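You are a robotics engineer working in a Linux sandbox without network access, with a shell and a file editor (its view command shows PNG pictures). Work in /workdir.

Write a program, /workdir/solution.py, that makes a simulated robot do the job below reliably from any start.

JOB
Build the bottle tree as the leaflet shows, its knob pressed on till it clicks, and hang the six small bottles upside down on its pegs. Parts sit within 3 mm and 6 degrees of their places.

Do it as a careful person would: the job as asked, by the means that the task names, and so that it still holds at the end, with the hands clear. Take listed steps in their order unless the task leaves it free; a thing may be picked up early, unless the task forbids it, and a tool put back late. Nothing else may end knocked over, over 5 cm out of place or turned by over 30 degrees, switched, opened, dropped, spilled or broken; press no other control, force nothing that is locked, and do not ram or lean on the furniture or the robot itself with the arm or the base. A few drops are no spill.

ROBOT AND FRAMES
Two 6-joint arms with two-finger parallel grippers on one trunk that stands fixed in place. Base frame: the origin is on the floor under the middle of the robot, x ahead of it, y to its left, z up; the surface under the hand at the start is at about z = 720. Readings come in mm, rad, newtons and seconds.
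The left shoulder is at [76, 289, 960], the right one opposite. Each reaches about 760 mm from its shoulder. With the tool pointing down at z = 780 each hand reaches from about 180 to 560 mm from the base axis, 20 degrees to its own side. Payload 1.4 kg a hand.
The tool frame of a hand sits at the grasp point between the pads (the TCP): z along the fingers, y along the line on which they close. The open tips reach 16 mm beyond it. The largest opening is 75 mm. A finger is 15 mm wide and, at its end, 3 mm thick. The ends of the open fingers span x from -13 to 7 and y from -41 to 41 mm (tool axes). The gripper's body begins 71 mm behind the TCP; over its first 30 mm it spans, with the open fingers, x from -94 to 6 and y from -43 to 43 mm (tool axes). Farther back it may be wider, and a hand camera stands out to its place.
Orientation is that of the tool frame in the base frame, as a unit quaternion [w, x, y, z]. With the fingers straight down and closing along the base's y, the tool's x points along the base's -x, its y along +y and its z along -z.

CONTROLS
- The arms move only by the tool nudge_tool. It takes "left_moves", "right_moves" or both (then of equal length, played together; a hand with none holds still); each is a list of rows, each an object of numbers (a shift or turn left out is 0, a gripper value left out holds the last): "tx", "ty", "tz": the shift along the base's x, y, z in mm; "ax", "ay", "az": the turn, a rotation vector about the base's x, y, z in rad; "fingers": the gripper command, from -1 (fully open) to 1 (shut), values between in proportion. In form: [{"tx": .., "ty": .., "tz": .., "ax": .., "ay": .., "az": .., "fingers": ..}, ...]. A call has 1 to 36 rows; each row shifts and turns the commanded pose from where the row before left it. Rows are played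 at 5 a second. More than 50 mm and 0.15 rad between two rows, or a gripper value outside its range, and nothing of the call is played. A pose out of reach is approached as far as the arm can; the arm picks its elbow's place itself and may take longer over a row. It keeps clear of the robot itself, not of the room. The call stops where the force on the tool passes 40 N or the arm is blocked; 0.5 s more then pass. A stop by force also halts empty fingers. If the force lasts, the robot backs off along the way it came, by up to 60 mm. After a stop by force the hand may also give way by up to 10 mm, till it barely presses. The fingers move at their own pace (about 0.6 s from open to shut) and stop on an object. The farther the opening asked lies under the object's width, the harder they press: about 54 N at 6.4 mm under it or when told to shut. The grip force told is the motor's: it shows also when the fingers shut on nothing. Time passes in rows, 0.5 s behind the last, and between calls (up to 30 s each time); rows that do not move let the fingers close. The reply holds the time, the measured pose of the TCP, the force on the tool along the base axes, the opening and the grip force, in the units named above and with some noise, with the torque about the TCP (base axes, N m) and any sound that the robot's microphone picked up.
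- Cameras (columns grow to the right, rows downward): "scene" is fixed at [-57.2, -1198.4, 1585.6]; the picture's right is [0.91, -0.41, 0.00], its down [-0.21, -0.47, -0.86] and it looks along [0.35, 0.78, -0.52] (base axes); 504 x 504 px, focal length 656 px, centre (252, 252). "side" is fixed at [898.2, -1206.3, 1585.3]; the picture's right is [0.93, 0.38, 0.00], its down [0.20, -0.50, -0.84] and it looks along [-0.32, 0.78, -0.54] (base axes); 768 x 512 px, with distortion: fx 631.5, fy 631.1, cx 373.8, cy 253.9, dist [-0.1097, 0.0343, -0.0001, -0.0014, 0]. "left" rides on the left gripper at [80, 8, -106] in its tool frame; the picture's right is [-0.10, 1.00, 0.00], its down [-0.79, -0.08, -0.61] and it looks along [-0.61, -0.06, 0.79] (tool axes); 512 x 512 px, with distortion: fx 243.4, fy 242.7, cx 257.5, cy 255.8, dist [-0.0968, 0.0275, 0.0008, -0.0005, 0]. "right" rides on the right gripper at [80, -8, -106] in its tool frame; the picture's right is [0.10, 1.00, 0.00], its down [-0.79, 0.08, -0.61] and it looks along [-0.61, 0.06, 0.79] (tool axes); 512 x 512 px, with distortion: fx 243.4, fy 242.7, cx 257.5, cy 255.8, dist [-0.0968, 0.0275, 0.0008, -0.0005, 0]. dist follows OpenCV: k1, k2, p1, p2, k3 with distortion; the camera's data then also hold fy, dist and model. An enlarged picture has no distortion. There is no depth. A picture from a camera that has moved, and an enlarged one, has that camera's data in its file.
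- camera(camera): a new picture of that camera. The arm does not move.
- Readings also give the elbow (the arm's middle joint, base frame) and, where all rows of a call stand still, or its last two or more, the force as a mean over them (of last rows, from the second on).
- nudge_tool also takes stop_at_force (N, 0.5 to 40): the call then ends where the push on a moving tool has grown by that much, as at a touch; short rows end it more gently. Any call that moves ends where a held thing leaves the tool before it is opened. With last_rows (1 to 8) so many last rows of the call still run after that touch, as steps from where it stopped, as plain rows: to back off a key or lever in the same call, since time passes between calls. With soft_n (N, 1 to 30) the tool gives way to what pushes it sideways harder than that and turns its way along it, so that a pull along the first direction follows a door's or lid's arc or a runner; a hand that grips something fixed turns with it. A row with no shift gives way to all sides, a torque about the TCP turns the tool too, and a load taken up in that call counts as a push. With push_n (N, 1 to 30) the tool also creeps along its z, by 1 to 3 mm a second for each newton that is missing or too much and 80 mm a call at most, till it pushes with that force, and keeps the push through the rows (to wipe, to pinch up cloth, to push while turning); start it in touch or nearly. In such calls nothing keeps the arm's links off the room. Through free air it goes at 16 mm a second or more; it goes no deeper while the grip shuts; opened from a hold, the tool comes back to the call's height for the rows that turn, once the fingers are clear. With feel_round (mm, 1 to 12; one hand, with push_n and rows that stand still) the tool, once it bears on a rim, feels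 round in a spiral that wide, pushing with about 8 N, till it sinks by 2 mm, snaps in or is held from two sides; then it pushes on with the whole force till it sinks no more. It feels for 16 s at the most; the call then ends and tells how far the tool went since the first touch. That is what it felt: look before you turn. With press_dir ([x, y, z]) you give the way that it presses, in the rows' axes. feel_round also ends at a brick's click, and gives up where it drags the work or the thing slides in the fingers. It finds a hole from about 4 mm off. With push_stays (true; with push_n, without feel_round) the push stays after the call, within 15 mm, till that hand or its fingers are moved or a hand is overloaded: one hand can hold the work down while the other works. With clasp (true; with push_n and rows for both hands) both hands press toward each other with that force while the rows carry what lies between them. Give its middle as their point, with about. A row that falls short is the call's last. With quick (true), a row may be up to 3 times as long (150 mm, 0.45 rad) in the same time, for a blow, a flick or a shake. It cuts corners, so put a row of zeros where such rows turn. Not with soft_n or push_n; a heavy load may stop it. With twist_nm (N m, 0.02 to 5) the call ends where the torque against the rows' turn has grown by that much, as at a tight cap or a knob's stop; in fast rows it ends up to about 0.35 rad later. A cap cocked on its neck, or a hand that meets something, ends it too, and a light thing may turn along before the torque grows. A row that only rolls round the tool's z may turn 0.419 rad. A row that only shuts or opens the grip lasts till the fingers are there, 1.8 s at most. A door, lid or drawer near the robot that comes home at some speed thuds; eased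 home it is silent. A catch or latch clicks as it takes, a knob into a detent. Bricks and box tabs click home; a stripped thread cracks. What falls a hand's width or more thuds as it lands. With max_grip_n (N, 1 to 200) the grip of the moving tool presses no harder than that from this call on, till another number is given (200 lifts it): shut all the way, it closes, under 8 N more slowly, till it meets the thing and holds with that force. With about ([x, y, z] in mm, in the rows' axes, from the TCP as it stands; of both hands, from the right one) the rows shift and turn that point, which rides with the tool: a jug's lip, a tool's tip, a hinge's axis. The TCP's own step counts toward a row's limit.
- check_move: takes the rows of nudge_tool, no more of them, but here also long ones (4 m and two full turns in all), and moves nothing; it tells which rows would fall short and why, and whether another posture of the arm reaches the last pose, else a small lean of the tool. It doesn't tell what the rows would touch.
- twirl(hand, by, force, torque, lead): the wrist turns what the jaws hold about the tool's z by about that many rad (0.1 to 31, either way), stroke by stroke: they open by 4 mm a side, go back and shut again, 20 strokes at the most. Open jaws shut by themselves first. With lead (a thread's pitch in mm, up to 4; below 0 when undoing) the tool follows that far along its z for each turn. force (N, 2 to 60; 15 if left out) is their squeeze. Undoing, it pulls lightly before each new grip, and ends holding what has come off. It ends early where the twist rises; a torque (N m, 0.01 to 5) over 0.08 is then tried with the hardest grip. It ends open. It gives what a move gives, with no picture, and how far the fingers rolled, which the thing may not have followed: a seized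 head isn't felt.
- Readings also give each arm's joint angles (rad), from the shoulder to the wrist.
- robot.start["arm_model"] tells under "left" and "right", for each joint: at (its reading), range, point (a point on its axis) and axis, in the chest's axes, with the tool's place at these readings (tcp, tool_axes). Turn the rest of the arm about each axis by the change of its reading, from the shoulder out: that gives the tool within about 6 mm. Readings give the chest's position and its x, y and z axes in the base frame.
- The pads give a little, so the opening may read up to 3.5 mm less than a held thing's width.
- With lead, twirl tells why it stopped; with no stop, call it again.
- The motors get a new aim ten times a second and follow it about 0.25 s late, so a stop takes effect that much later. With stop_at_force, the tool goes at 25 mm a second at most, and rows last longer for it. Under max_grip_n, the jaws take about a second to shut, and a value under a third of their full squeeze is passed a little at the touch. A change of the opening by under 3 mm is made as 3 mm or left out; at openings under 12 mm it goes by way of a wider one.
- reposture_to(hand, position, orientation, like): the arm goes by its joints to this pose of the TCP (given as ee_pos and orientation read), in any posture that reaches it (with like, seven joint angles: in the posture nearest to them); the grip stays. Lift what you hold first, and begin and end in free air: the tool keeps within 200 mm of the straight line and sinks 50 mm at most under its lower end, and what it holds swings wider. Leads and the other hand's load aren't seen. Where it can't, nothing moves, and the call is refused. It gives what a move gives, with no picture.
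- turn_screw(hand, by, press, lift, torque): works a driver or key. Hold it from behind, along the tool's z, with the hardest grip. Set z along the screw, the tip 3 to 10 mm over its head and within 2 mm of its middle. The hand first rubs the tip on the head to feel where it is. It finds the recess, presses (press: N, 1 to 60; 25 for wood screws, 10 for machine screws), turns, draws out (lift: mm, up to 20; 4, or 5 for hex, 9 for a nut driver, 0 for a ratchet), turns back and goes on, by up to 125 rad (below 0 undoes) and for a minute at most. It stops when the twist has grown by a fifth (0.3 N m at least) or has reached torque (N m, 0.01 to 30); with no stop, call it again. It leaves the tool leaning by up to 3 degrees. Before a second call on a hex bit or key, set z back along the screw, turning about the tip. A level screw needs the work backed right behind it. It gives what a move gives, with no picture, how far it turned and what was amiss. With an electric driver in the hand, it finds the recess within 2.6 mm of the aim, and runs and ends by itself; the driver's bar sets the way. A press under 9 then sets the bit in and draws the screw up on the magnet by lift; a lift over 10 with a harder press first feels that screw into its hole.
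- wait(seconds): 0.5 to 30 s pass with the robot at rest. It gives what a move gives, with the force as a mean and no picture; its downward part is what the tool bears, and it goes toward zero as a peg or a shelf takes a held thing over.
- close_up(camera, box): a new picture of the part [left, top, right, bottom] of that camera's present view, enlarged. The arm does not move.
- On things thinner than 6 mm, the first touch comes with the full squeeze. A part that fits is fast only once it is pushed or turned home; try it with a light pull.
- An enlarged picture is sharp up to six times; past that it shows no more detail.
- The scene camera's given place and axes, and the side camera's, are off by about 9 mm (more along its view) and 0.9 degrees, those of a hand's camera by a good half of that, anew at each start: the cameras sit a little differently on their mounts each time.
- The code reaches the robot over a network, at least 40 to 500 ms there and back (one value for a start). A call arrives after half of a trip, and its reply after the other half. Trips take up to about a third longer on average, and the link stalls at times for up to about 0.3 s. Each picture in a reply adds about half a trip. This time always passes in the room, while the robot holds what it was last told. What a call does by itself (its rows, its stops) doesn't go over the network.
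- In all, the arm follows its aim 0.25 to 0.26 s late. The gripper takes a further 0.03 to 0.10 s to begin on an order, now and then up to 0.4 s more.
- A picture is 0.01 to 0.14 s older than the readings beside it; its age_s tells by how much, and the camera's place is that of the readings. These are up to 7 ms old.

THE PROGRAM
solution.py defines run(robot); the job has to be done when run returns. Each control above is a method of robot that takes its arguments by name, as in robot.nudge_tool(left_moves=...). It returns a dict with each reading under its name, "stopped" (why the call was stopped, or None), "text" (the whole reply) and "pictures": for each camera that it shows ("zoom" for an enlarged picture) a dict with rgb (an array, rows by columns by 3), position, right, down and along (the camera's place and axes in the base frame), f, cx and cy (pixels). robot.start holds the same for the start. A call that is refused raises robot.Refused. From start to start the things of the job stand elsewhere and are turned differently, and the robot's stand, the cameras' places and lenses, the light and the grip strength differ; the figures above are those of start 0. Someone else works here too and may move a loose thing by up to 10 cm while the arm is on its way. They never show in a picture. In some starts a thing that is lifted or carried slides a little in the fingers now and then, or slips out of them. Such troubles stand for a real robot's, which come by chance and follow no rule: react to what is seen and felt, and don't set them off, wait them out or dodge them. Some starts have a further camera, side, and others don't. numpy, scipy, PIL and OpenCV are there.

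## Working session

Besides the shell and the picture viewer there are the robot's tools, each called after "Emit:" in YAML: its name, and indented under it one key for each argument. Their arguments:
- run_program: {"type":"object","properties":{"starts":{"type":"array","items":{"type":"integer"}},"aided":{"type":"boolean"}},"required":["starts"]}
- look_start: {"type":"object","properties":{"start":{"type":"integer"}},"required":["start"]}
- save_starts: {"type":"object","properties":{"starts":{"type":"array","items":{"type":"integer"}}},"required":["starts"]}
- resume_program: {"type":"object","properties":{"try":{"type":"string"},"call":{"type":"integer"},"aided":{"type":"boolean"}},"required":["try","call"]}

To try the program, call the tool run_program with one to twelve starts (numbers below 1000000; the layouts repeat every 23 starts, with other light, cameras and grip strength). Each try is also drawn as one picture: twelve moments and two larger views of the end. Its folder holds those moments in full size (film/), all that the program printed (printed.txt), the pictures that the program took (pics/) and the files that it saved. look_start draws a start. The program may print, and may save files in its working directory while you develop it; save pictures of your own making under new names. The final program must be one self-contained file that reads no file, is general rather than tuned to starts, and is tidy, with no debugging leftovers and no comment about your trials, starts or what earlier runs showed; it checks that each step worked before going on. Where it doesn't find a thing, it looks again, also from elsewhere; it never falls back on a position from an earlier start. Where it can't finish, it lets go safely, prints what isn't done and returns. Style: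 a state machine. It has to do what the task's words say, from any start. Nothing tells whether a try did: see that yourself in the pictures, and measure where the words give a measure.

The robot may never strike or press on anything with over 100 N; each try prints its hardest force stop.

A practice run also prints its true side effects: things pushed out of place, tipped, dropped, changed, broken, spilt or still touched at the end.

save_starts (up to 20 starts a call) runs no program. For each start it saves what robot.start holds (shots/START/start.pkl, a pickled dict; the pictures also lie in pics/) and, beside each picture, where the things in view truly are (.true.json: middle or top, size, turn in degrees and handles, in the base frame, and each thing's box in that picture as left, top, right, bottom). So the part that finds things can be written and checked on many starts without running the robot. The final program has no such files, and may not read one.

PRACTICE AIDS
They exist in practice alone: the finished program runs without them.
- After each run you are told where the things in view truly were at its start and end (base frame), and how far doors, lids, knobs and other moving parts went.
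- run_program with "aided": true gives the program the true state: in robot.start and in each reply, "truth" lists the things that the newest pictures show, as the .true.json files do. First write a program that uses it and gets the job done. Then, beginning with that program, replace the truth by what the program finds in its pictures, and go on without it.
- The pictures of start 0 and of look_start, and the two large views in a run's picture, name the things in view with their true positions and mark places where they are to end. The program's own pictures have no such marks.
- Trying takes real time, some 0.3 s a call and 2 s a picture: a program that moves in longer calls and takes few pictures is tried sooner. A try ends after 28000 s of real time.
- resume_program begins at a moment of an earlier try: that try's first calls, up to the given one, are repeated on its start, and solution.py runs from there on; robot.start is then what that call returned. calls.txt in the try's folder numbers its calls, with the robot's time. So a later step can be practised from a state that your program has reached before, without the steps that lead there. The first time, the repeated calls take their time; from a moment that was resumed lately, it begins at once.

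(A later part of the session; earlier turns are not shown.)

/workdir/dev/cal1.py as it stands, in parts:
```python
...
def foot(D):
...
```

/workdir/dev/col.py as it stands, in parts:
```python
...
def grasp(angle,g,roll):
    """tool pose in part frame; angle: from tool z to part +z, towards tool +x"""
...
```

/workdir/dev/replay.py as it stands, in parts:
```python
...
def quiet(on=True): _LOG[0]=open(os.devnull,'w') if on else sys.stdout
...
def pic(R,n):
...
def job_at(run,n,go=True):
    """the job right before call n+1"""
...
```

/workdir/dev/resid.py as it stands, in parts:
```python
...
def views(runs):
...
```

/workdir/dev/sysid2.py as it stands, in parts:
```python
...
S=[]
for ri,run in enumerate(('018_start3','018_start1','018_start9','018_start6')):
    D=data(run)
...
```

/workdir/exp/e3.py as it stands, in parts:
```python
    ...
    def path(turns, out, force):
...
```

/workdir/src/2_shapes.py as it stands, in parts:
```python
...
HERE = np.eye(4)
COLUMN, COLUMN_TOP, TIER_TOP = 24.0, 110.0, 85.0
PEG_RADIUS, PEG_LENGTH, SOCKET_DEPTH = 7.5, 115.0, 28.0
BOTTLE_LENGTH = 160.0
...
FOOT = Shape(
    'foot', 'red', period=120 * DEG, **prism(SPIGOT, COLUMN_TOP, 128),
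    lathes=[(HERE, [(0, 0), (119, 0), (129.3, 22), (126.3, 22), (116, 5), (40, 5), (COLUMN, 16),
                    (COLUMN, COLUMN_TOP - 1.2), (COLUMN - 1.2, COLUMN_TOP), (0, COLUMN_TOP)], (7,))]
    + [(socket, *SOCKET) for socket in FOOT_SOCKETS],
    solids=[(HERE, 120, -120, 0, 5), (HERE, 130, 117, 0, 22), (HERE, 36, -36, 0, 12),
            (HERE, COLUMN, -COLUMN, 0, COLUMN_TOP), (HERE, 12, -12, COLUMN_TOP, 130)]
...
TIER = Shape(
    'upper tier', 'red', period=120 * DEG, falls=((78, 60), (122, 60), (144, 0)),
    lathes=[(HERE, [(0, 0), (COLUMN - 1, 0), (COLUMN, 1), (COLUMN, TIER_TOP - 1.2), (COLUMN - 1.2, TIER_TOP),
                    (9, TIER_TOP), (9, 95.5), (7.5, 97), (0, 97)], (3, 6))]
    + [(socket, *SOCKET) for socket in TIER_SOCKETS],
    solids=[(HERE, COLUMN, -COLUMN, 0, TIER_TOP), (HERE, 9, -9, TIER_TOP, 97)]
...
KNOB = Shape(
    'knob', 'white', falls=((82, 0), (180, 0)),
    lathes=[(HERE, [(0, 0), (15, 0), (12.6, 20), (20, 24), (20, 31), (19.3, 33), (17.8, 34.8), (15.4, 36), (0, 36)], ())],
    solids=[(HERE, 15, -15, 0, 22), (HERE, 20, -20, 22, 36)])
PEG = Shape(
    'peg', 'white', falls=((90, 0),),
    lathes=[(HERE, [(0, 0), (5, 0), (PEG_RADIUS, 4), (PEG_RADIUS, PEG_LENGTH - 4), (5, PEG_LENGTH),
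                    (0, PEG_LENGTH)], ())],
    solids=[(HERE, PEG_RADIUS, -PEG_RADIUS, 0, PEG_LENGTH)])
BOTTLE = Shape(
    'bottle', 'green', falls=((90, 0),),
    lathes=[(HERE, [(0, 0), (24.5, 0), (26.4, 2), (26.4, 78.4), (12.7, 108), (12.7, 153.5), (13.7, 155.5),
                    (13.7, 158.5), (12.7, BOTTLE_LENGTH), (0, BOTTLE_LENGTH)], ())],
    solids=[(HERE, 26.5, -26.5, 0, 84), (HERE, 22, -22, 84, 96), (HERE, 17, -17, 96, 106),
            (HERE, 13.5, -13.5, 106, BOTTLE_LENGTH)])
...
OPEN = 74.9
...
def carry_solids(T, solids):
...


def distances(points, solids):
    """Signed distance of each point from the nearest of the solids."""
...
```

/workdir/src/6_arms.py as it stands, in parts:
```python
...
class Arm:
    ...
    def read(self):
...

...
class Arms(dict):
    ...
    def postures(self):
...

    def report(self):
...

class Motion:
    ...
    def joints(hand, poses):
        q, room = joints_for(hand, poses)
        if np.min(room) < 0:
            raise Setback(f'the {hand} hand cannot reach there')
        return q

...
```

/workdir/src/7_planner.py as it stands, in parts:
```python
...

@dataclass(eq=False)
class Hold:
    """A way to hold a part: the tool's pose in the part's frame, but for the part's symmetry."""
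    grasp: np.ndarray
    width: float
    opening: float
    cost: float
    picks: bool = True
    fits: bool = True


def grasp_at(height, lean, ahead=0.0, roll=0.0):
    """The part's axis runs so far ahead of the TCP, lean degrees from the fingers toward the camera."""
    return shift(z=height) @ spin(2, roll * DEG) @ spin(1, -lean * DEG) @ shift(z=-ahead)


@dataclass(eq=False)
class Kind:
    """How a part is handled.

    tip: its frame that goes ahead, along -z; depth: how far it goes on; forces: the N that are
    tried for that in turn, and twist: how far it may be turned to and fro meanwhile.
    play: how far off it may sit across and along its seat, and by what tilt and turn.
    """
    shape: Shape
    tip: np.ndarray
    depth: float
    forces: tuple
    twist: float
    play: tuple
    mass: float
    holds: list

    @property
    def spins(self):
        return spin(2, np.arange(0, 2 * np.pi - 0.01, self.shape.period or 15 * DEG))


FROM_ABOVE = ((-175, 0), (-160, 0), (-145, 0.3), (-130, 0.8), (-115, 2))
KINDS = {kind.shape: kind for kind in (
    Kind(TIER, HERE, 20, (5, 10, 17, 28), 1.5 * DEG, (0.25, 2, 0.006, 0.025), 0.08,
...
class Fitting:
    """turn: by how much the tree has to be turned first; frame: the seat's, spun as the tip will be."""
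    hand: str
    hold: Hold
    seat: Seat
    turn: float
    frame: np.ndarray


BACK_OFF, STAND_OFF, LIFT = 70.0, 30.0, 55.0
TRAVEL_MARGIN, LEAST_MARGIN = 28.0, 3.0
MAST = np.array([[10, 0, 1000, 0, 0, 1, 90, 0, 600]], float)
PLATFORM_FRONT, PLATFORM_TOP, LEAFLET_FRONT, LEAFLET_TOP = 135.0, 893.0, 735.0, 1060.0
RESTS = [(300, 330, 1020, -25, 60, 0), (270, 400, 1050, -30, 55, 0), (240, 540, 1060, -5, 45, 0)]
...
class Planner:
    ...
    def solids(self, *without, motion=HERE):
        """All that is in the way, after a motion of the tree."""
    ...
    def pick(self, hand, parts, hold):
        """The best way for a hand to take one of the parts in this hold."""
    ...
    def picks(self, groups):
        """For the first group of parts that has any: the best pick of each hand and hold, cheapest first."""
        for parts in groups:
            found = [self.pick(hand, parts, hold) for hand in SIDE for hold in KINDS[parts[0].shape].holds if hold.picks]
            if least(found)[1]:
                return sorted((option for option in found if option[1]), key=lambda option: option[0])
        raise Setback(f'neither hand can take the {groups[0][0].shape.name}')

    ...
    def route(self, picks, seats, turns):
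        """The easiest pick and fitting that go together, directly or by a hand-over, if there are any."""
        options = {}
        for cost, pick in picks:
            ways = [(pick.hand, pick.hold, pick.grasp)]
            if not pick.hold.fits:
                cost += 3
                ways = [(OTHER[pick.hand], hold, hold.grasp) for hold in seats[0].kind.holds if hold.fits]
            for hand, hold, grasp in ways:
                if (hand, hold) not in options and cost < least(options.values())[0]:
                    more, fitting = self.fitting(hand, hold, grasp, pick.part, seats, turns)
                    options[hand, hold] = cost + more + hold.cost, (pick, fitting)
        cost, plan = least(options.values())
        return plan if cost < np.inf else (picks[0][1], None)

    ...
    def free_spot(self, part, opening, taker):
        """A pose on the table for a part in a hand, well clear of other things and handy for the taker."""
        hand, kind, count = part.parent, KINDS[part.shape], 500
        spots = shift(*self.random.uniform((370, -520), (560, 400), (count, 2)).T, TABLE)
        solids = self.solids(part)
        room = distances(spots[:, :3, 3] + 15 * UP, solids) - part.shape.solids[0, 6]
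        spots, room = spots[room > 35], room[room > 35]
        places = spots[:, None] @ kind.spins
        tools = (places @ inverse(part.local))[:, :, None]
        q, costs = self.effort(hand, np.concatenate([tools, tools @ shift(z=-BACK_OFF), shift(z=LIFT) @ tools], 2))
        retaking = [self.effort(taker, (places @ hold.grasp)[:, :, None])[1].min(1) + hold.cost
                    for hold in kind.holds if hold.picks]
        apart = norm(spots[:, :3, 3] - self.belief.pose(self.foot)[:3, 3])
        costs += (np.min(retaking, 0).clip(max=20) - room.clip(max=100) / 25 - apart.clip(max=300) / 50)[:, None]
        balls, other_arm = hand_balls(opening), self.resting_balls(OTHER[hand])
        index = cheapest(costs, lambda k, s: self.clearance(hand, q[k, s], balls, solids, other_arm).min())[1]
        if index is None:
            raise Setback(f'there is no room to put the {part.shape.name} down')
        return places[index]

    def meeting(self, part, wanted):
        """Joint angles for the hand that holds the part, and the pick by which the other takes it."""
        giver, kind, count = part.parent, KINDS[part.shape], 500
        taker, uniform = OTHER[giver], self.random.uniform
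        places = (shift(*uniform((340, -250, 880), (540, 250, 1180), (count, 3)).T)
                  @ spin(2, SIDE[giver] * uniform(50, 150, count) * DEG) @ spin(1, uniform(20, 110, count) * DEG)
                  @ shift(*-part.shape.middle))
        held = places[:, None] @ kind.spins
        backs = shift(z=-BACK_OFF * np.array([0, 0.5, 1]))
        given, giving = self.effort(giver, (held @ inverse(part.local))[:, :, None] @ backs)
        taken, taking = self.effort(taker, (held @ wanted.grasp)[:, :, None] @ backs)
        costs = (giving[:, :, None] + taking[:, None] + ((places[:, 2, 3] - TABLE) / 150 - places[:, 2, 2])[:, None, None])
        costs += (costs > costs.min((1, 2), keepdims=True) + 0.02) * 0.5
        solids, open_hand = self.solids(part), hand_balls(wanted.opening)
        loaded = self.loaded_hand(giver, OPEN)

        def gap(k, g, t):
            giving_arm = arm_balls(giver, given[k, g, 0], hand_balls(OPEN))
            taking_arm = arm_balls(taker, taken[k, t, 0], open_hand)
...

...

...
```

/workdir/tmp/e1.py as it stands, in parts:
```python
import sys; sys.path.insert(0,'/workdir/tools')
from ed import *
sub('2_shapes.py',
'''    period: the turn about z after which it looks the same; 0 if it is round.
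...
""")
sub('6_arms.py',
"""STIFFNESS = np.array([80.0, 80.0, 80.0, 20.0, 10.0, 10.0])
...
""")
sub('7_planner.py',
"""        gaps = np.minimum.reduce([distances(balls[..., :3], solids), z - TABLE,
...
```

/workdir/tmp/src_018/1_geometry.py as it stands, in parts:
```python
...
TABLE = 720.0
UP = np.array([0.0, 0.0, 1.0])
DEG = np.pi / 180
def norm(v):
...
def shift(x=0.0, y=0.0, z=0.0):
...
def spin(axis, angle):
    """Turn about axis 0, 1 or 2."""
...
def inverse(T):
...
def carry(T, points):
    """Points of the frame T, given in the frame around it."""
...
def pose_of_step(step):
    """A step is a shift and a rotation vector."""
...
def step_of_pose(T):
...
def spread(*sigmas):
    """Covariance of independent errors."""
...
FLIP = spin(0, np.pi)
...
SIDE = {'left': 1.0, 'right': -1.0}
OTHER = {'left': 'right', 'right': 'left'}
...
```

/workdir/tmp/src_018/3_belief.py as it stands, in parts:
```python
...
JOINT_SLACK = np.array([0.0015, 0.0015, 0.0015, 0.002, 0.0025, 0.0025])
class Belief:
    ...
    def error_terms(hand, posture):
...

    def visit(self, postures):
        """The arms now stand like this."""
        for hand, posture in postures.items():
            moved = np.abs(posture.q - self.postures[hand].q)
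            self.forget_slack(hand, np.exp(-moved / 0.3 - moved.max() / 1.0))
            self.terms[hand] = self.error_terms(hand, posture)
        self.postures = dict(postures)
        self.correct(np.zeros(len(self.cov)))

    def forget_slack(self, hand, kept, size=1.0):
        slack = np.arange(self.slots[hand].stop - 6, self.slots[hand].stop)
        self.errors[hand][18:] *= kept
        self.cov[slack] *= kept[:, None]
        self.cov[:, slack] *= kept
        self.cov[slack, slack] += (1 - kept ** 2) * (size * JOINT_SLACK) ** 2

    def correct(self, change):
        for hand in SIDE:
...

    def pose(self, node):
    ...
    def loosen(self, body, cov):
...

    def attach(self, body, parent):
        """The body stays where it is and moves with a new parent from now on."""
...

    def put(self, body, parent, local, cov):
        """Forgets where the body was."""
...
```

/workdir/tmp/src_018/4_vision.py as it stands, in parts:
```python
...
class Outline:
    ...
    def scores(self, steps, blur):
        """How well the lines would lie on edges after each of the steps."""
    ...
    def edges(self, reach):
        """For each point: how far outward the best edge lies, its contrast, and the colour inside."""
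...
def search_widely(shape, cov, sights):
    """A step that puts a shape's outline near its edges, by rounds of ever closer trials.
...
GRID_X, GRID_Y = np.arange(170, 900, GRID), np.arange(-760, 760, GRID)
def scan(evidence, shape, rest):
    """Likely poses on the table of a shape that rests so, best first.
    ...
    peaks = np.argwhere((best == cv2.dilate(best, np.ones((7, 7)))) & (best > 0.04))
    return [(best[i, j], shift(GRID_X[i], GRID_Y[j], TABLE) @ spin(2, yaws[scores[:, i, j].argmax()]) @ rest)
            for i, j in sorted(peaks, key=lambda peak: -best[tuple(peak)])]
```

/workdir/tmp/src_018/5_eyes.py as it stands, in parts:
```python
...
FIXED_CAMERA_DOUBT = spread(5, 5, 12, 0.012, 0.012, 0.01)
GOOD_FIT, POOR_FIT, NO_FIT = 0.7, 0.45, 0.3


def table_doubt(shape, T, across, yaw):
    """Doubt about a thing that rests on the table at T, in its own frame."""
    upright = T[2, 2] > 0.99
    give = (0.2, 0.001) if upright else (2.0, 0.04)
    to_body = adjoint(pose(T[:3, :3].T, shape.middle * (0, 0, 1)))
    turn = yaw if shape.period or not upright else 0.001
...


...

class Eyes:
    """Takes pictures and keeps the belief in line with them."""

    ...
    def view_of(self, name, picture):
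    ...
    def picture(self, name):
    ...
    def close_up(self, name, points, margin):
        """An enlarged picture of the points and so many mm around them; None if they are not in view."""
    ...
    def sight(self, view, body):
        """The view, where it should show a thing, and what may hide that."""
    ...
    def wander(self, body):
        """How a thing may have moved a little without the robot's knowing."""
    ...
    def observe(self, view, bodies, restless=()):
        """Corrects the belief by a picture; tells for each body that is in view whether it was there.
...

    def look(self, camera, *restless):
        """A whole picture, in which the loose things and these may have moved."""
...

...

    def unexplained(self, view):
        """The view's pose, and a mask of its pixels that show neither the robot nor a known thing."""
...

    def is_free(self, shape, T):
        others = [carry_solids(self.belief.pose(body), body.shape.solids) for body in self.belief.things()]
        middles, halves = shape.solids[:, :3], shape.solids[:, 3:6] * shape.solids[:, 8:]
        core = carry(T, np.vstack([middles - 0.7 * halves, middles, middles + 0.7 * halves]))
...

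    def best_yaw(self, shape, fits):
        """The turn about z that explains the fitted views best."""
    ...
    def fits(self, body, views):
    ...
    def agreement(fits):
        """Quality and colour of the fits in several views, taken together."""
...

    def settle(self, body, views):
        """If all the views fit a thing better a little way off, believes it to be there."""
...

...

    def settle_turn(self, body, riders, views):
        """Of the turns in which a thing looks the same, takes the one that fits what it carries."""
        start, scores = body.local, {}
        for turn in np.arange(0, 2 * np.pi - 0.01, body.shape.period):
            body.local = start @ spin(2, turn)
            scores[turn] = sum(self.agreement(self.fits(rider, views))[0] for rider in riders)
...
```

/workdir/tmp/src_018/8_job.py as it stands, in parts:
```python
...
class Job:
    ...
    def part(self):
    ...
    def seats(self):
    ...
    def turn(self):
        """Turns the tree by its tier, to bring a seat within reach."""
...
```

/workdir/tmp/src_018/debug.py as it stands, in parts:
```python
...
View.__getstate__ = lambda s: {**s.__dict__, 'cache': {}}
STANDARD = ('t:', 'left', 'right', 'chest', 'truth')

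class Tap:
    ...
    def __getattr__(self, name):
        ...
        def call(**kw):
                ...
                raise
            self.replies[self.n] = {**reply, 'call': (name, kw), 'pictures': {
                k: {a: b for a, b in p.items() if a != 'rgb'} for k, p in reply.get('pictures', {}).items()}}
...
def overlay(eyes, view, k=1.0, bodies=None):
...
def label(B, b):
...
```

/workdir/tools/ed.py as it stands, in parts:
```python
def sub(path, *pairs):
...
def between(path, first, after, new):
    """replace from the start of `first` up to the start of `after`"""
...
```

```bash
cd /workdir; echo "Arm.droop_here = np.zeros(6)" > tmp/x; sed -i 's/^STANDARD = (/Arm.droop_here = np.zeros(6)\nSTANDARD = (/' src/debug.py; cd dev; export OMP_NUM_THREADS=1 OPENBLAS_NUM_THREADS=1; cat > t_insp.py <<'E'
from replay import *
quiet()
for run,at in (('018_start1',846),('018_start3',861),('018_start9',687)):
    J,r=job_at(run,at,False);R=r.R
    n=at+1
    while not R[n]['pictures']:
        J.arms.reply=R[n];[a.read() for a in J.arms.values()];n+=1
    J.arms.report();views=[]
    while n in R and R[n]['pictures'] and len(views)<len(J.eyes.cameras): views.append(J.eyes.view_of(R[n]['call'][1]['camera'],pic(R,n)));n+=1
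    print(run,n,[v.camera for v in views])
    for s in J.seats:
        b=s.part
        if b.shape is PEG: continue
        f=J.eyes.fits(b,views)
        d=step_of_pose(inverse(s.frame)@b.local@s.kind.tip);ax=(inverse(s.frame)@b.local@s.kind.tip)[:3,2]
        print(' ',label(J.belief,b),' '.join(f'{v.camera[:2]} q{m.quality:.2f} c{m.colour:.2f} w{m.weight:.0f} s{m.surprise:.0f}|' for v,m,_ in f),J.eyes.agreement(f),d[:3],ax[:2]/DEG)
    for k,v in enumerate(views): cv2.imwrite(f'/workdir/tmp/i{run[-1]}{k}.jpg',overlay(J.eyes,v,1.5))
E
python t_insp.py; python ../tools/mont.py ../tmp/m.jpg 3 520 $(ls ../tmp/i[139][12].jpg)
```

```text
018_start1 852 ['scene', 'right', 'left', 'side']
  tier0 sc q0.68 c0.92 w35 s1| ri q0.62 c0.88 w42 s1| le q0.75 c0.86 w34 s1| si q0.60 c0.83 w53 s6| [0.6 0.8] [0.7 0.1 1.4] [-3.2 -0.1]
  knob0 sc q0.81 c1.00 w26 s7| le q0.93 c0.96 w14 s2| si q0.89 c0.89 w28 s12| [0.8 0.8] [ 0.  -0.1  0.3] [0.1 0.1]
  bott0 sc q0.88 c0.20 w20 s1| si q0.97 c0.39 w39 s41| [0.8 0.3] [-1.1  0.3  1.1] [ 5.7 -0.2]
  bott3 sc q0.61 c0.03 w36 s39| ri q0.41 c0.77 w35 s1| le q0.55 c0.01 w35 s7| si q0.48 c0.65 w20 s14| [0.5 0.3] [-0.7 -2.2 -4.5] [6.2 0. ]
  bott1 sc q0.95 c0.83 w27 s2| ri q0.70 c0.44 w38 s14| le q1.00 c0.99 w14 s0| si q0.92 c0.30 w49 s4| [0.8 0.5] [-0.2  1.2  0.8] [ 5.2 -1.2]
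  bott4 sc q0.96 c0.87 w39 s9| ri q0.30 c0.41 w40 s5| si q0.43 c0.49 w35 s7| [0.5 0.6] [-1.4  1.5  2.3] [7.5 1.2]
  bott5 sc q0.57 c0.49 w35 s2| le q0.89 c0.31 w20 s5| si q0.64 c0.40 w41 s12| [0.6 0.4] [2.1 3.3 0.3] [ 8.2 -2.7]
  bott2 sc q0.69 c0.66 w44 s5| ri q0.62 c0.19 w46 s12| le q0.66 c0.38 w42 s4| si q0.46 c0.63 w43 s1| [0.6 0.4] [-1.3 -2.6  3.2] [ 7.3 -0.2]
018_start3 867 ['scene', 'right', 'left', 'side']
  tier0 sc q0.87 c0.78 w18 s1| ri q0.90 c0.97 w40 s2| le q0.64 c0.81 w52 s2| si q0.60 c0.74 w30 s7| [0.7 0.8] [-0.8  0.3  1.1] [-0.2 -0.5]
  knob0 sc q0.86 c0.98 w29 s2| ri q0.97 c1.00 w10 s1| le q0.91 c0.82 w21 s2| si q0.74 c1.00 w30 s5| [0.8 0.9] [ 0.  -0.   0.1] [-0. -0.]
  bott0 ri q0.66 c0.20 w47 s14| le q0.92 c0.84 w27 s3| si q0.72 c0.86 w22 s2| [0.7 0.5] [-0.4 -0.1  0.9] [5.7 0.2]
  bott3 sc q0.80 c0.51 w20 s2| si q0.51 c0.51 w16 s2| [0.5 0.4] [-1.  -0.  -0.7] [7.1 2.8]
  bott1 sc q0.29 c0.39 w18 s0| ri q0.57 c0.73 w32 s8| le q0.47 c0.04 w38 s1| [0.4 0.3] [-1.   0.3 -4.7] [ 6.1 -0.1]
  bott2 ri q0.57 c0.35 w42 s13| le q0.70 c0.56 w45 s4| si q0.90 c0.80 w34 s16| [0.7 0.5] [-0.3 -4.8  0.9] [6.7 2.7]
  bott4 sc q0.91 c0.75 w41 s1| ri q0.91 c0.75 w33 s4| si q0.97 c0.95 w36 s2| [0.9 0.8] [-0.7 -0.3  1.4] [ 5.2 -0.7]
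  bott5 sc q0.53 c0.92 w37 s33| le q0.58 c0.14 w24 s2| si q0.54 c0.66 w30 s10| [0.5 0.6] [-0.4  0.8  1. ] [ 8.  -1.9]
018_start9 693 ['scene', 'right', 'left', 'side']
  tier0 sc q0.80 c0.82 w28 s2| ri q0.71 c0.89 w41 s0| le q0.88 c0.93 w52 s3| si q0.52 c0.78 w23 s1| [0.7 0.8] [ 0.4 -1.   1. ] [-0.4  1.5]
  knob0 sc q0.92 c0.99 w28 s4| ri q0.89 c0.79 w32 s1| le q0.89 c0.86 w18 s2| si q0.94 c0.88 w27 s1| [0.8 0.8] [-0.1 -0.   0.1] [-0.2 -0.1]
  bott1 sc q0.80 c0.47 w33 s2| ri q0.71 c0.72 w25 s0| le q0.70 c0.07 w55 s2| si q0.95 c0.67 w47 s39| [0.8 0.4] [-1.1  0.7  1.1] [6.1 0.2]
  bott3 sc q0.83 c0.01 w40 s3| ri q0.85 c0.03 w34 s2| si q0.94 c0.98 w26 s2| [0.8 0.2] [-1.  -0.1  1.4] [5.7 0.8]
  bott0 sc q0.81 c0.77 w29 s1| ri q0.74 c0.95 w17 s1| le q0.80 c0.61 w26 s9| si q0.22 c0.55 w49 s5| [0.5 0.6] [-0.7  2.3 -4.7] [6.6 1.5]
  bott5 sc q0.94 c0.92 w39 s1| ri q0.78 c0.44 w40 s5| le q0.72 c0.16 w46 s3| si q0.85 c0.33 w33 s3| [0.8 0.4] [-1.2  0.8  1.9] [ 6.8 -2.4]
  bott4 sc q0.64 c0.47 w35 s11| ri q0.80 c0.10 w19 s1| le q0.59 c0.64 w47 s3| si q0.72 c0.77 w45 s8| [0.6 0.5] [-0.9 -1.8  0.6] [5.9 0.8]
  bott2 sc q0.68 c0.73 w45 s1| ri q0.55 c0.64 w26 s1| si q0.80 c0.92 w50 s9| [0.7 0.7] [-6.9 -0.8  2.8] [ 7.9 -1. ]
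```

View /workdir/tmp/m.jpg

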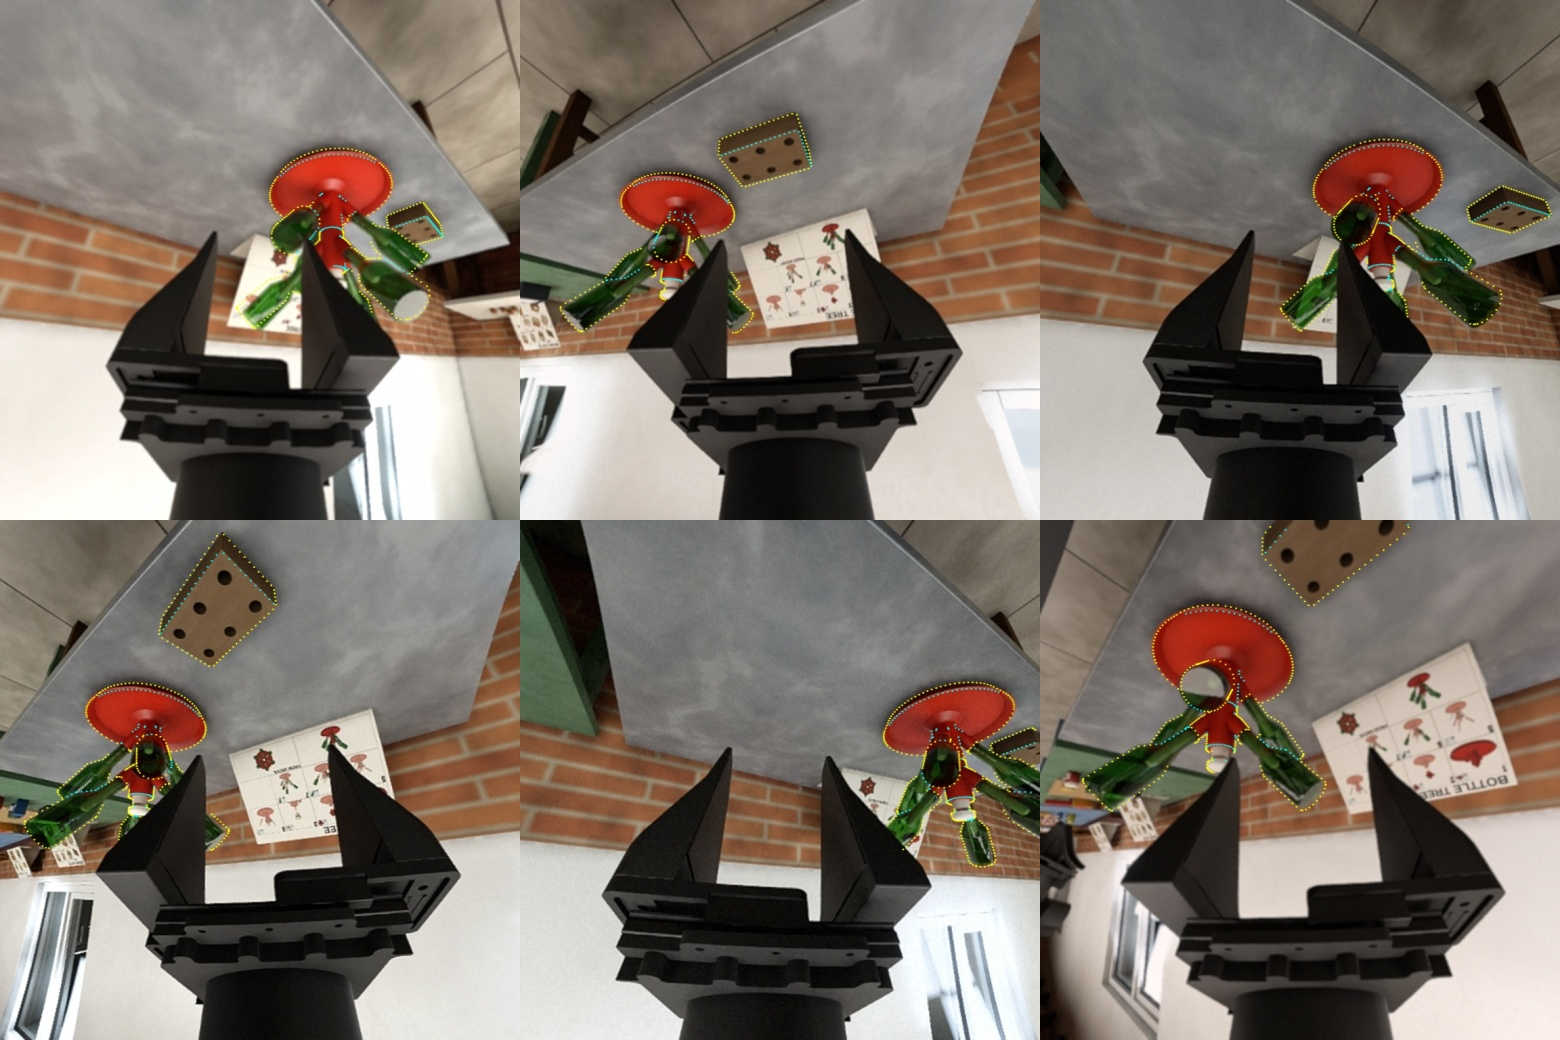

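```bash
cd /workdir; cat > tmp/e2.py <<'E'
import sys; sys.path.insert(0,'/workdir/tools')
from ed import *
sub('2_shapes.py', "solids=[(HERE, 120, -120, 0, 5), ", "solids=[(HERE, 120, -120, 0, 1), ")
between('3_belief.py', '    def visit(self', '    def correct(self', '''    def visit(self, postures):
        """The arms now stand like this."""
        for hand, posture in postures.items():
            moved, end = np.abs(posture.q - self.postures[hand].q), self.slots[hand].stop
            kept = np.exp(-moved / 0.3 - moved.max())
            self.errors[hand][-6:] *= kept
            self.forget(slice(end - 6, end), kept, JOINT_SLACK)
            self.terms[hand] = self.error_terms(hand, posture)
        self.postures = dict(postures)
        self.correct(np.zeros(len(self.cov)))

    def forget(self, slot, kept, sigmas):
        self.cov[slot] *= kept[:, None]
        self.cov[:, slot] *= kept
        self.cov[slot, slot] += np.diag(1 - kept ** 2) * spread(sigmas)

''')
sub('3_belief.py', '''    def attach(self, body, parent):''', '''    def rattle(self, body, middle, sigmas):
        """A body with play around a middle pose has been touched."""
        kept = np.full(6, 0.85)
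        body.local = middle @ pose_of_step(kept * step_of_pose(inverse(middle) @ body.local))
        self.forget(body.slot, kept, sigmas)

    def attach(self, body, parent):''')
sub('4_vision.py',
'''    return [(best[i, j], shift(GRID_X[i], GRID_Y[j], TABLE) @ spin(2, yaws[scores[:, i, j].argmax()]) @ rest)
''', '''    return [shift(GRID_X[i], GRID_Y[j], TABLE) @ spin(2, yaws[scores[:, i, j].argmax()]) @ rest
''')
sub('5_eyes.py',
'''    upright = T[2, 2] > 0.99
    give = (0.2, 0.001) if upright else (2.0, 0.04)
''', '''    upright = T[2, 2] > 0.99
    give = (0.2, 0.001) if upright else (2.0, 0.06)
''',
'''class Eyes:
''', '''def is_hung(body):
    """Hung bottles show through one another, so they make poor landmarks."""
    return body.shape is BOTTLE and isinstance(body.parent, Body)


class Eyes:
''')
between('5_eyes.py', '    def look(self', '    def unexplained(self', '''    def look(self, camera, *bodies):
        """A whole picture, in which the loose things and these may have moved."""
        things = [body for body in self.belief.things() if body in bodies or not is_hung(body)]
        restless = [body for body in things if body.parent is None or (body in bodies and body.parent not in SIDE)]
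        return self.observe(self.picture(camera), things, restless)

    def look_closely(self, camera, body, margin, bodies):
        ends = carry(self.belief.pose(body), [(0, 0, 0), 2 * body.shape.middle * UP])
        return self.observe(self.close_up(camera, ends, margin), bodies)

    def all_round(self):
        return [self.picture(camera) for camera in self.cameras]

''')
between('5_eyes.py', '    def settle(self', '    def settle_turn(self', '''    def settle(self, body, views, boldness=1):
        """If two or more views agree that a thing is a little way off, believes it to be there."""
        before, doubt = body.local, self.wander(body)
        quality = self.agreement(fits := self.fits(body, views))[0]
        if len(fits) > 1 and min(fit.quality - fit.surprise / 200 for _, fit, _ in fits) < 0.8:
            self.shuffle(body, views, doubt * boldness ** 2)
            fits = self.fits(body, views)
            if self.agreement(fits)[0] > quality + 0.05 and sum(fit.quality > FAIR_FIT for _, fit, _ in fits) > 1:
                self.belief.loosen(body, doubt / 16)
            else:
                body.local = before
        self.arms.report()

    def shuffle(self, body, views, doubt):
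        """Moves a thing, within the doubt, to where it fits all the views best."""
        sights = [self.sight(view, body) for view in views]
        body.local = body.local @ pose_of_step(search_widely(body.shape, doubt, sights))

    def confirm(self, body, views):
        """Whether the views show a thing about where it is believed to be; None if they cannot see there."""
        for boldness in (1, 3) if body.parent in SIDE else (1,):
            self.settle(body, views, boldness)
        quality, colour = self.agreement(fits := self.fits(body, views))
        if body.shape is BOTTLE and body.parent:
            seen = any(fit.quality + fit.colour > 1.05 for _, fit, _ in fits)
        else:
            seen = quality > NO_FIT if body.shape is PEG and body.parent else quality > POOR_FIT and colour > 0.3
        for view in views if seen and not is_hung(body) else ():
            self.observe(view, [body])
        self.arms.report()
        return seen if fits else None

    def find(self, body, views, rests, nests=()):
        """Seeks a thing in what the views show besides the known things.

        rests: the ways in which it may rest on the table; nests: places for it in other things.
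        """
        belief, shape = self.belief, body.shape
        riders = [rider for rider in belief.riders(body) if rider is not body]
        for absent in (body, *riders):
            absent.known = False
        evidence = [self.unexplained(view) for view in views]
        trials = [self.try_place(body, parent, local, NEST_DOUBT, views) for parent, local in nests]
        for rest in rests:
            for T in map(self.grounded, scan(evidence, shape, rest)[:8]):
                trials.append(self.try_place(body, None, T, table_doubt(shape, T, 12 if shape is FOOT else 5, 0.1), views))
                if trials[-1][0] > GOOD_FIT - 0.05:
                    break
        quality, place = max(trials, key=lambda trial: trial[0], default=(0, None))
        if quality > FAIR_FIT:
            belief.put(body, *place)
            for view in views:
                self.observe(view, [body])
            for rider in riders:
                rider.known = True
            if riders:
                self.settle_turn(body, riders, views)
        self.arms.report()
        return body.known

    def grounded(self, T):
        """A pose on the table, raised if it is in the tray."""
        in_tray = any(norm((foot.local - T)[:2, 3]) < TRAY for foot in self.belief.things(FOOT))
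        return shift(z=TRAY_FLOOR * in_tray) @ T

    def try_place(self, body, parent, local, doubt, views):
        """How well a thing fits the views about there, and the place at which it does."""
        shape = body.shape
        if not self.is_free(shape, self.belief.pose(parent) @ local, parent):
            return 0, None
        self.belief.put(body, parent, local, doubt)
        if local[2, 2] < 0.99:
            self.shuffle(body, views, doubt)
            self.belief.put(body, parent, body.local, doubt := doubt / 10)
        quality, colour = self.agreement(fits := self.fits(body, views))
        body.known = False
        if quality > FAIR_FIT and shape in (FOOT, TIER) and local[2, 2] > 0.99:
            body.local = local @ spin(2, self.best_yaw(shape, fits))
        return quality * (colour > 0.4), (parent, body.local, doubt)

''')
sub('5_eyes.py',
"GOOD_FIT, POOR_FIT, NO_FIT = 0.7, 0.45, 0.3\n",
"NEST_DOUBT = spread(0.3, 0.3, 0.3, 0.005, 0.005, 0.001)\nGOOD_FIT, FAIR_FIT, POOR_FIT, NO_FIT = 0.7, 0.55, 0.45, 0.3\n",
'''    def is_free(self, shape, T):
        others = [carry_solids(self.belief.pose(body), body.shape.solids) for body in self.belief.things()]
''', '''    def is_free(self, shape, T, but):
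        others = [carry_solids(self.belief.pose(body), body.shape.solids)
                  for body in self.belief.things() if body is not but]
''',
'''        for turn in np.arange(0, 2 * np.pi - 0.01, body.shape.period):
''', '''        for turn in np.arange(0, 2 * np.pi - 0.01, body.shape.period):
''')
sub('2_shapes.py', "COLUMN, COLUMN_TOP, TIER_TOP = 24.0, 110.0, 85.0\n", "TRAY, TRAY_FLOOR, COLUMN, COLUMN_TOP, TIER_TOP = 116.0, 5.0, 24.0, 110.0, 85.0\n",
"(126.3, 22), (116, 5), (40, 5), (COLUMN, 16),", "(126.3, 22), (TRAY, TRAY_FLOOR), (40, TRAY_FLOOR), (COLUMN, 16),")
sub('5_eyes.py',
'''            for T in map(self.grounded, scan(evidence, shape, rest)[:8]):
''', '''            for T in scan(evidence, shape, rest)[:8]:
                T = shift(z=self.floor_at(carry(T, shape.middle))) @ T
''',
'''    def grounded(self, T):
        """A pose on the table, raised if it is in the tray."""
        in_tray = any(norm((foot.local - T)[:2, 3]) < TRAY for foot in self.belief.things(FOOT))
        return shift(z=TRAY_FLOOR * in_tray) @ T
''', '''    def floor_at(self, point):
        return TRAY_FLOOR * any(norm((foot.local[:3, 3] - point)[:2]) < TRAY for foot in self.belief.things(FOOT))
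''')
sub('6_arms.py', "if np.min(room) < 0:", "if np.min(room) < -0.06:")

# planner
between('7_planner.py', '@dataclass(eq=False)\nclass Hold', '@dataclass(eq=False)\nclass Seat', '''@dataclass(eq=False)
class Hold:
    """A way to hold a part: the tool's pose in the part's frame, but for the part's symmetry."""
    grasp: np.ndarray
    width: float
    opening: float
    cost: float = 0.0


def grasp_at(height, lean, ahead=0.0, roll=0.0):
    """The part's axis runs so far ahead of the TCP, lean degrees from the fingers toward the camera."""
    return shift(z=height) @ spin(2, roll * DEG) @ spin(1, -lean * DEG) @ shift(z=-ahead)


@dataclass(eq=False)
class Kind:
    """How a part is handled.

    standing, fallen, fitting: the holds for taking it as it stands or lies, and for setting it in.
    tip: its frame that goes ahead, along -z; depth: how far it goes on; stays: from how far on
    it stays there by itself; slump: how it sinks when let go.
    forces: the N that are tried in turn to press it home; twist: how far it is turned to and fro meanwhile.
    play: how far off it may sit across and along its seat, and by what tilt and turn.
    """
    shape: Shape
    mass: float
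    standing: list
    fallen: list
    fitting: list
    tip: np.ndarray
    depth: float
    stays: float
    slump: np.ndarray
    forces: tuple
    twist: float
    play: tuple

    @property
    def spins(self):
        return spin(2, np.arange(0, 2 * np.pi - 0.01, self.shape.period or 15 * DEG))

    @property
    def rests(self):
        """The ways in which it can rest on the table, the best first."""
        return [HERE] * (self.shape is not PEG) + self.shape.falls

    @property
    def resting(self):
        """The holds that go with the best of them."""
        return self.fallen if self.shape is PEG else self.standing


FROM_ABOVE = ((-160, 0), (-175, 0), (-145, 0.3), (-130, 0.8), (-115, 2))
FROM_THE_SIDE = (65, -65, 90, -90, 115, -115)
BY_THE_TOP = [Hold(grasp_at(80, lean, 8, roll), 48, 63, cost)
              for lean, cost in FROM_ABOVE for roll in (0, -10, 10, 50, 60, 70)]
BY_THE_HEAD = [Hold(grasp_at(28, lean, 3), 40, 64, cost) for lean, cost in FROM_ABOVE]
BY_THE_END = [Hold(grasp_at(90, lean), 15, 39, cost) for lean, cost in ((-150, 0), (-135, 0), (-120, 0.8))]
KINDS = {kind.shape: kind for kind in (
    Kind(TIER, mass=0.14, standing=BY_THE_TOP, fitting=BY_THE_TOP,
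         fallen=[Hold(grasp_at(18, lean, 6, roll), 48, 68) for lean in (*FROM_THE_SIDE, 35, -35) for roll in (0, 60)],
         tip=HERE, depth=20, stays=6.5, slump=HERE,
         forces=(5, 10, 17, 28), twist=1.5 * DEG, play=(0.25, 2, 0.006, 0.025)),
    Kind(KNOB, mass=0.02, standing=BY_THE_HEAD, fitting=BY_THE_HEAD,
         fallen=[Hold(grasp_at(1, lean, 7), 30, 56) for lean in (0, 25, -25, 50, -50, 75, -75)],
         tip=HERE, depth=12, stays=6.5, slump=HERE,
         forces=(12, 22, 30, 37), twist=0, play=(0.15, 1, 0.004, 0.001)),
    Kind(PEG, mass=0.02, standing=BY_THE_END, fitting=BY_THE_END,
         fallen=[Hold(grasp_at(35, lean, 10), 15, 35) for lean in FROM_THE_SIDE],
         tip=HERE, depth=SOCKET_DEPTH, stays=6.5, slump=HERE,
         forces=(5, 8, 11, 14, 18, 23, 28), twist=14 * DEG, play=(0.15, 6, 0.008, 0.001)),
    Kind(BOTTLE, mass=0.17,
         standing=[Hold(grasp_at(132, lean, ahead), 26, 52, cost) for lean, ahead, cost in (
             (-135, 0, 0), (-150, 0, 0.3), (-120, 0, 0.3), (-105, 6, 1), (-95, 8, 2))],
         fallen=[Hold(grasp_at(128, lean), 26, 52, 1) for lean in (90, 115)],
         fitting=[Hold(grasp_at(32, lean), 53, OPEN, cost) for lean, cost in ((30, 0), (45, 0), (60, 0.8))],
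         tip=shift(z=BOTTLE_LENGTH) @ FLIP, depth=PEG_LENGTH - SOCKET_DEPTH, stays=62,
         slump=shift(-1.1, 0, 1) @ spin(1, 6 * DEG), forces=(3, 5), twist=5 * DEG, play=(0.7, 1.5, 0.02, 0.001)))}

TURNING_HOLDS = [Hold(grasp_at(84, lean, 8, roll), 48, 61, cost) for lean, cost in (*FROM_ABOVE, (-138, 0.5))
                 for roll in range(0, 360, 60) for roll in (roll - 15, roll - 7, roll, roll + 7, roll + 15)]


''')
sub('7_planner.py',
'''    turn: float
    frame: np.ndarray
''', '''    turn: float
    frame: np.ndarray

    def sitting(self, out):
        """The pose, in the seat's owner, of the part when it is let go so far out."""
        frame, kind = self.seat.frame, self.seat.kind
        return frame @ shift(z=out) @ kind.slump @ inverse(frame) @ self.frame @ inverse(kind.tip)
''',
'''            found = [self.pick(hand, parts, hold) for hand in SIDE for hold in KINDS[parts[0].shape].holds if hold.picks]
''', '''            kind, upright = KINDS[parts[0].shape], all(self.belief.pose(part)[2, 2] > 0.9 for part in parts)
            holds = kind.standing if upright else dict.fromkeys(kind.standing + kind.fitting + kind.fallen)
            found = [self.pick(hand, parts, hold) for hand in SIDE for hold in holds]
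''',
'''            if not pick.hold.fits:
                cost += 3
                ways = [(OTHER[pick.hand], hold, hold.grasp) for hold in seats[0].kind.holds if hold.fits]
''', '''            if pick.hold not in seats[0].kind.fitting:
                cost += 3
                ways = [(OTHER[pick.hand], hold, hold.grasp) for hold in seats[0].kind.fitting]
''',
'''        room = distances(spots[:, :3, 3] + 15 * UP, solids) - part.shape.solids[0, 6]
        spots, room = spots[room > 35], room[room > 35]
        places = spots[:, None] @ kind.spins
''', '''        room = distances(spots[:, :3, 3] + 15 * UP, solids) - norm(carry(kind.rests[0], part.shape.edges[:, :3])[:, :2]).max()
        spots, room = spots[room > 30], room[room > 30]
        places = spots[:, None] @ kind.rests[0] @ kind.spins
''',
'''        spots = shift(*self.random.uniform((370, -520), (560, 400), (count, 2)).T, TABLE)
''', '''        x, y, yaw = self.random.uniform((370, -520, 0), (560, 400, 2 * np.pi), (count, 3)).T
        spots = shift(x, y, TABLE) @ spin(2, yaw)
''',
'''                    for hold in kind.holds if hold.picks]
''', '''                    for hold in kind.resting]
''',
'''        places = (shift(*uniform((340, -250, 880), (540, 250, 1180), (count, 3)).T)
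                  @ spin(2, SIDE[giver] * uniform(50, 150, count) * DEG) @ spin(1, uniform(20, 110, count) * DEG)
                  @ shift(*-part.shape.middle))
        held = places[:, None] @ kind.spins
''', '''        places = (shift(*uniform((340, -250, 880), (540, 250, 1180), (count, 3)).T)
                  @ spin(2, SIDE[giver] * uniform(50, 150, count) * DEG) @ spin(1, uniform(20, 110, count) * DEG)
                  @ spin(2, uniform(0, 2 * np.pi, count)))
        by_its_top = inverse(part.local)[2, 3] > wanted.grasp[2, 3]
        held = places[:, None] @ (HERE if by_its_top else FLIP) @ shift(z=-part.shape.middle[2]) @ kind.spins
''',
'''+ ((places[:, 2, 3] - TABLE) / 150 - places[:, 2, 2])[:, None, None])
''', '''+ ((places[:, 2, 3] - TABLE) / 150 - 1.5 * places[:, 2, 2])[:, None, None])
''')
E
python tmp/e2.py
```

```text
(no output)
```

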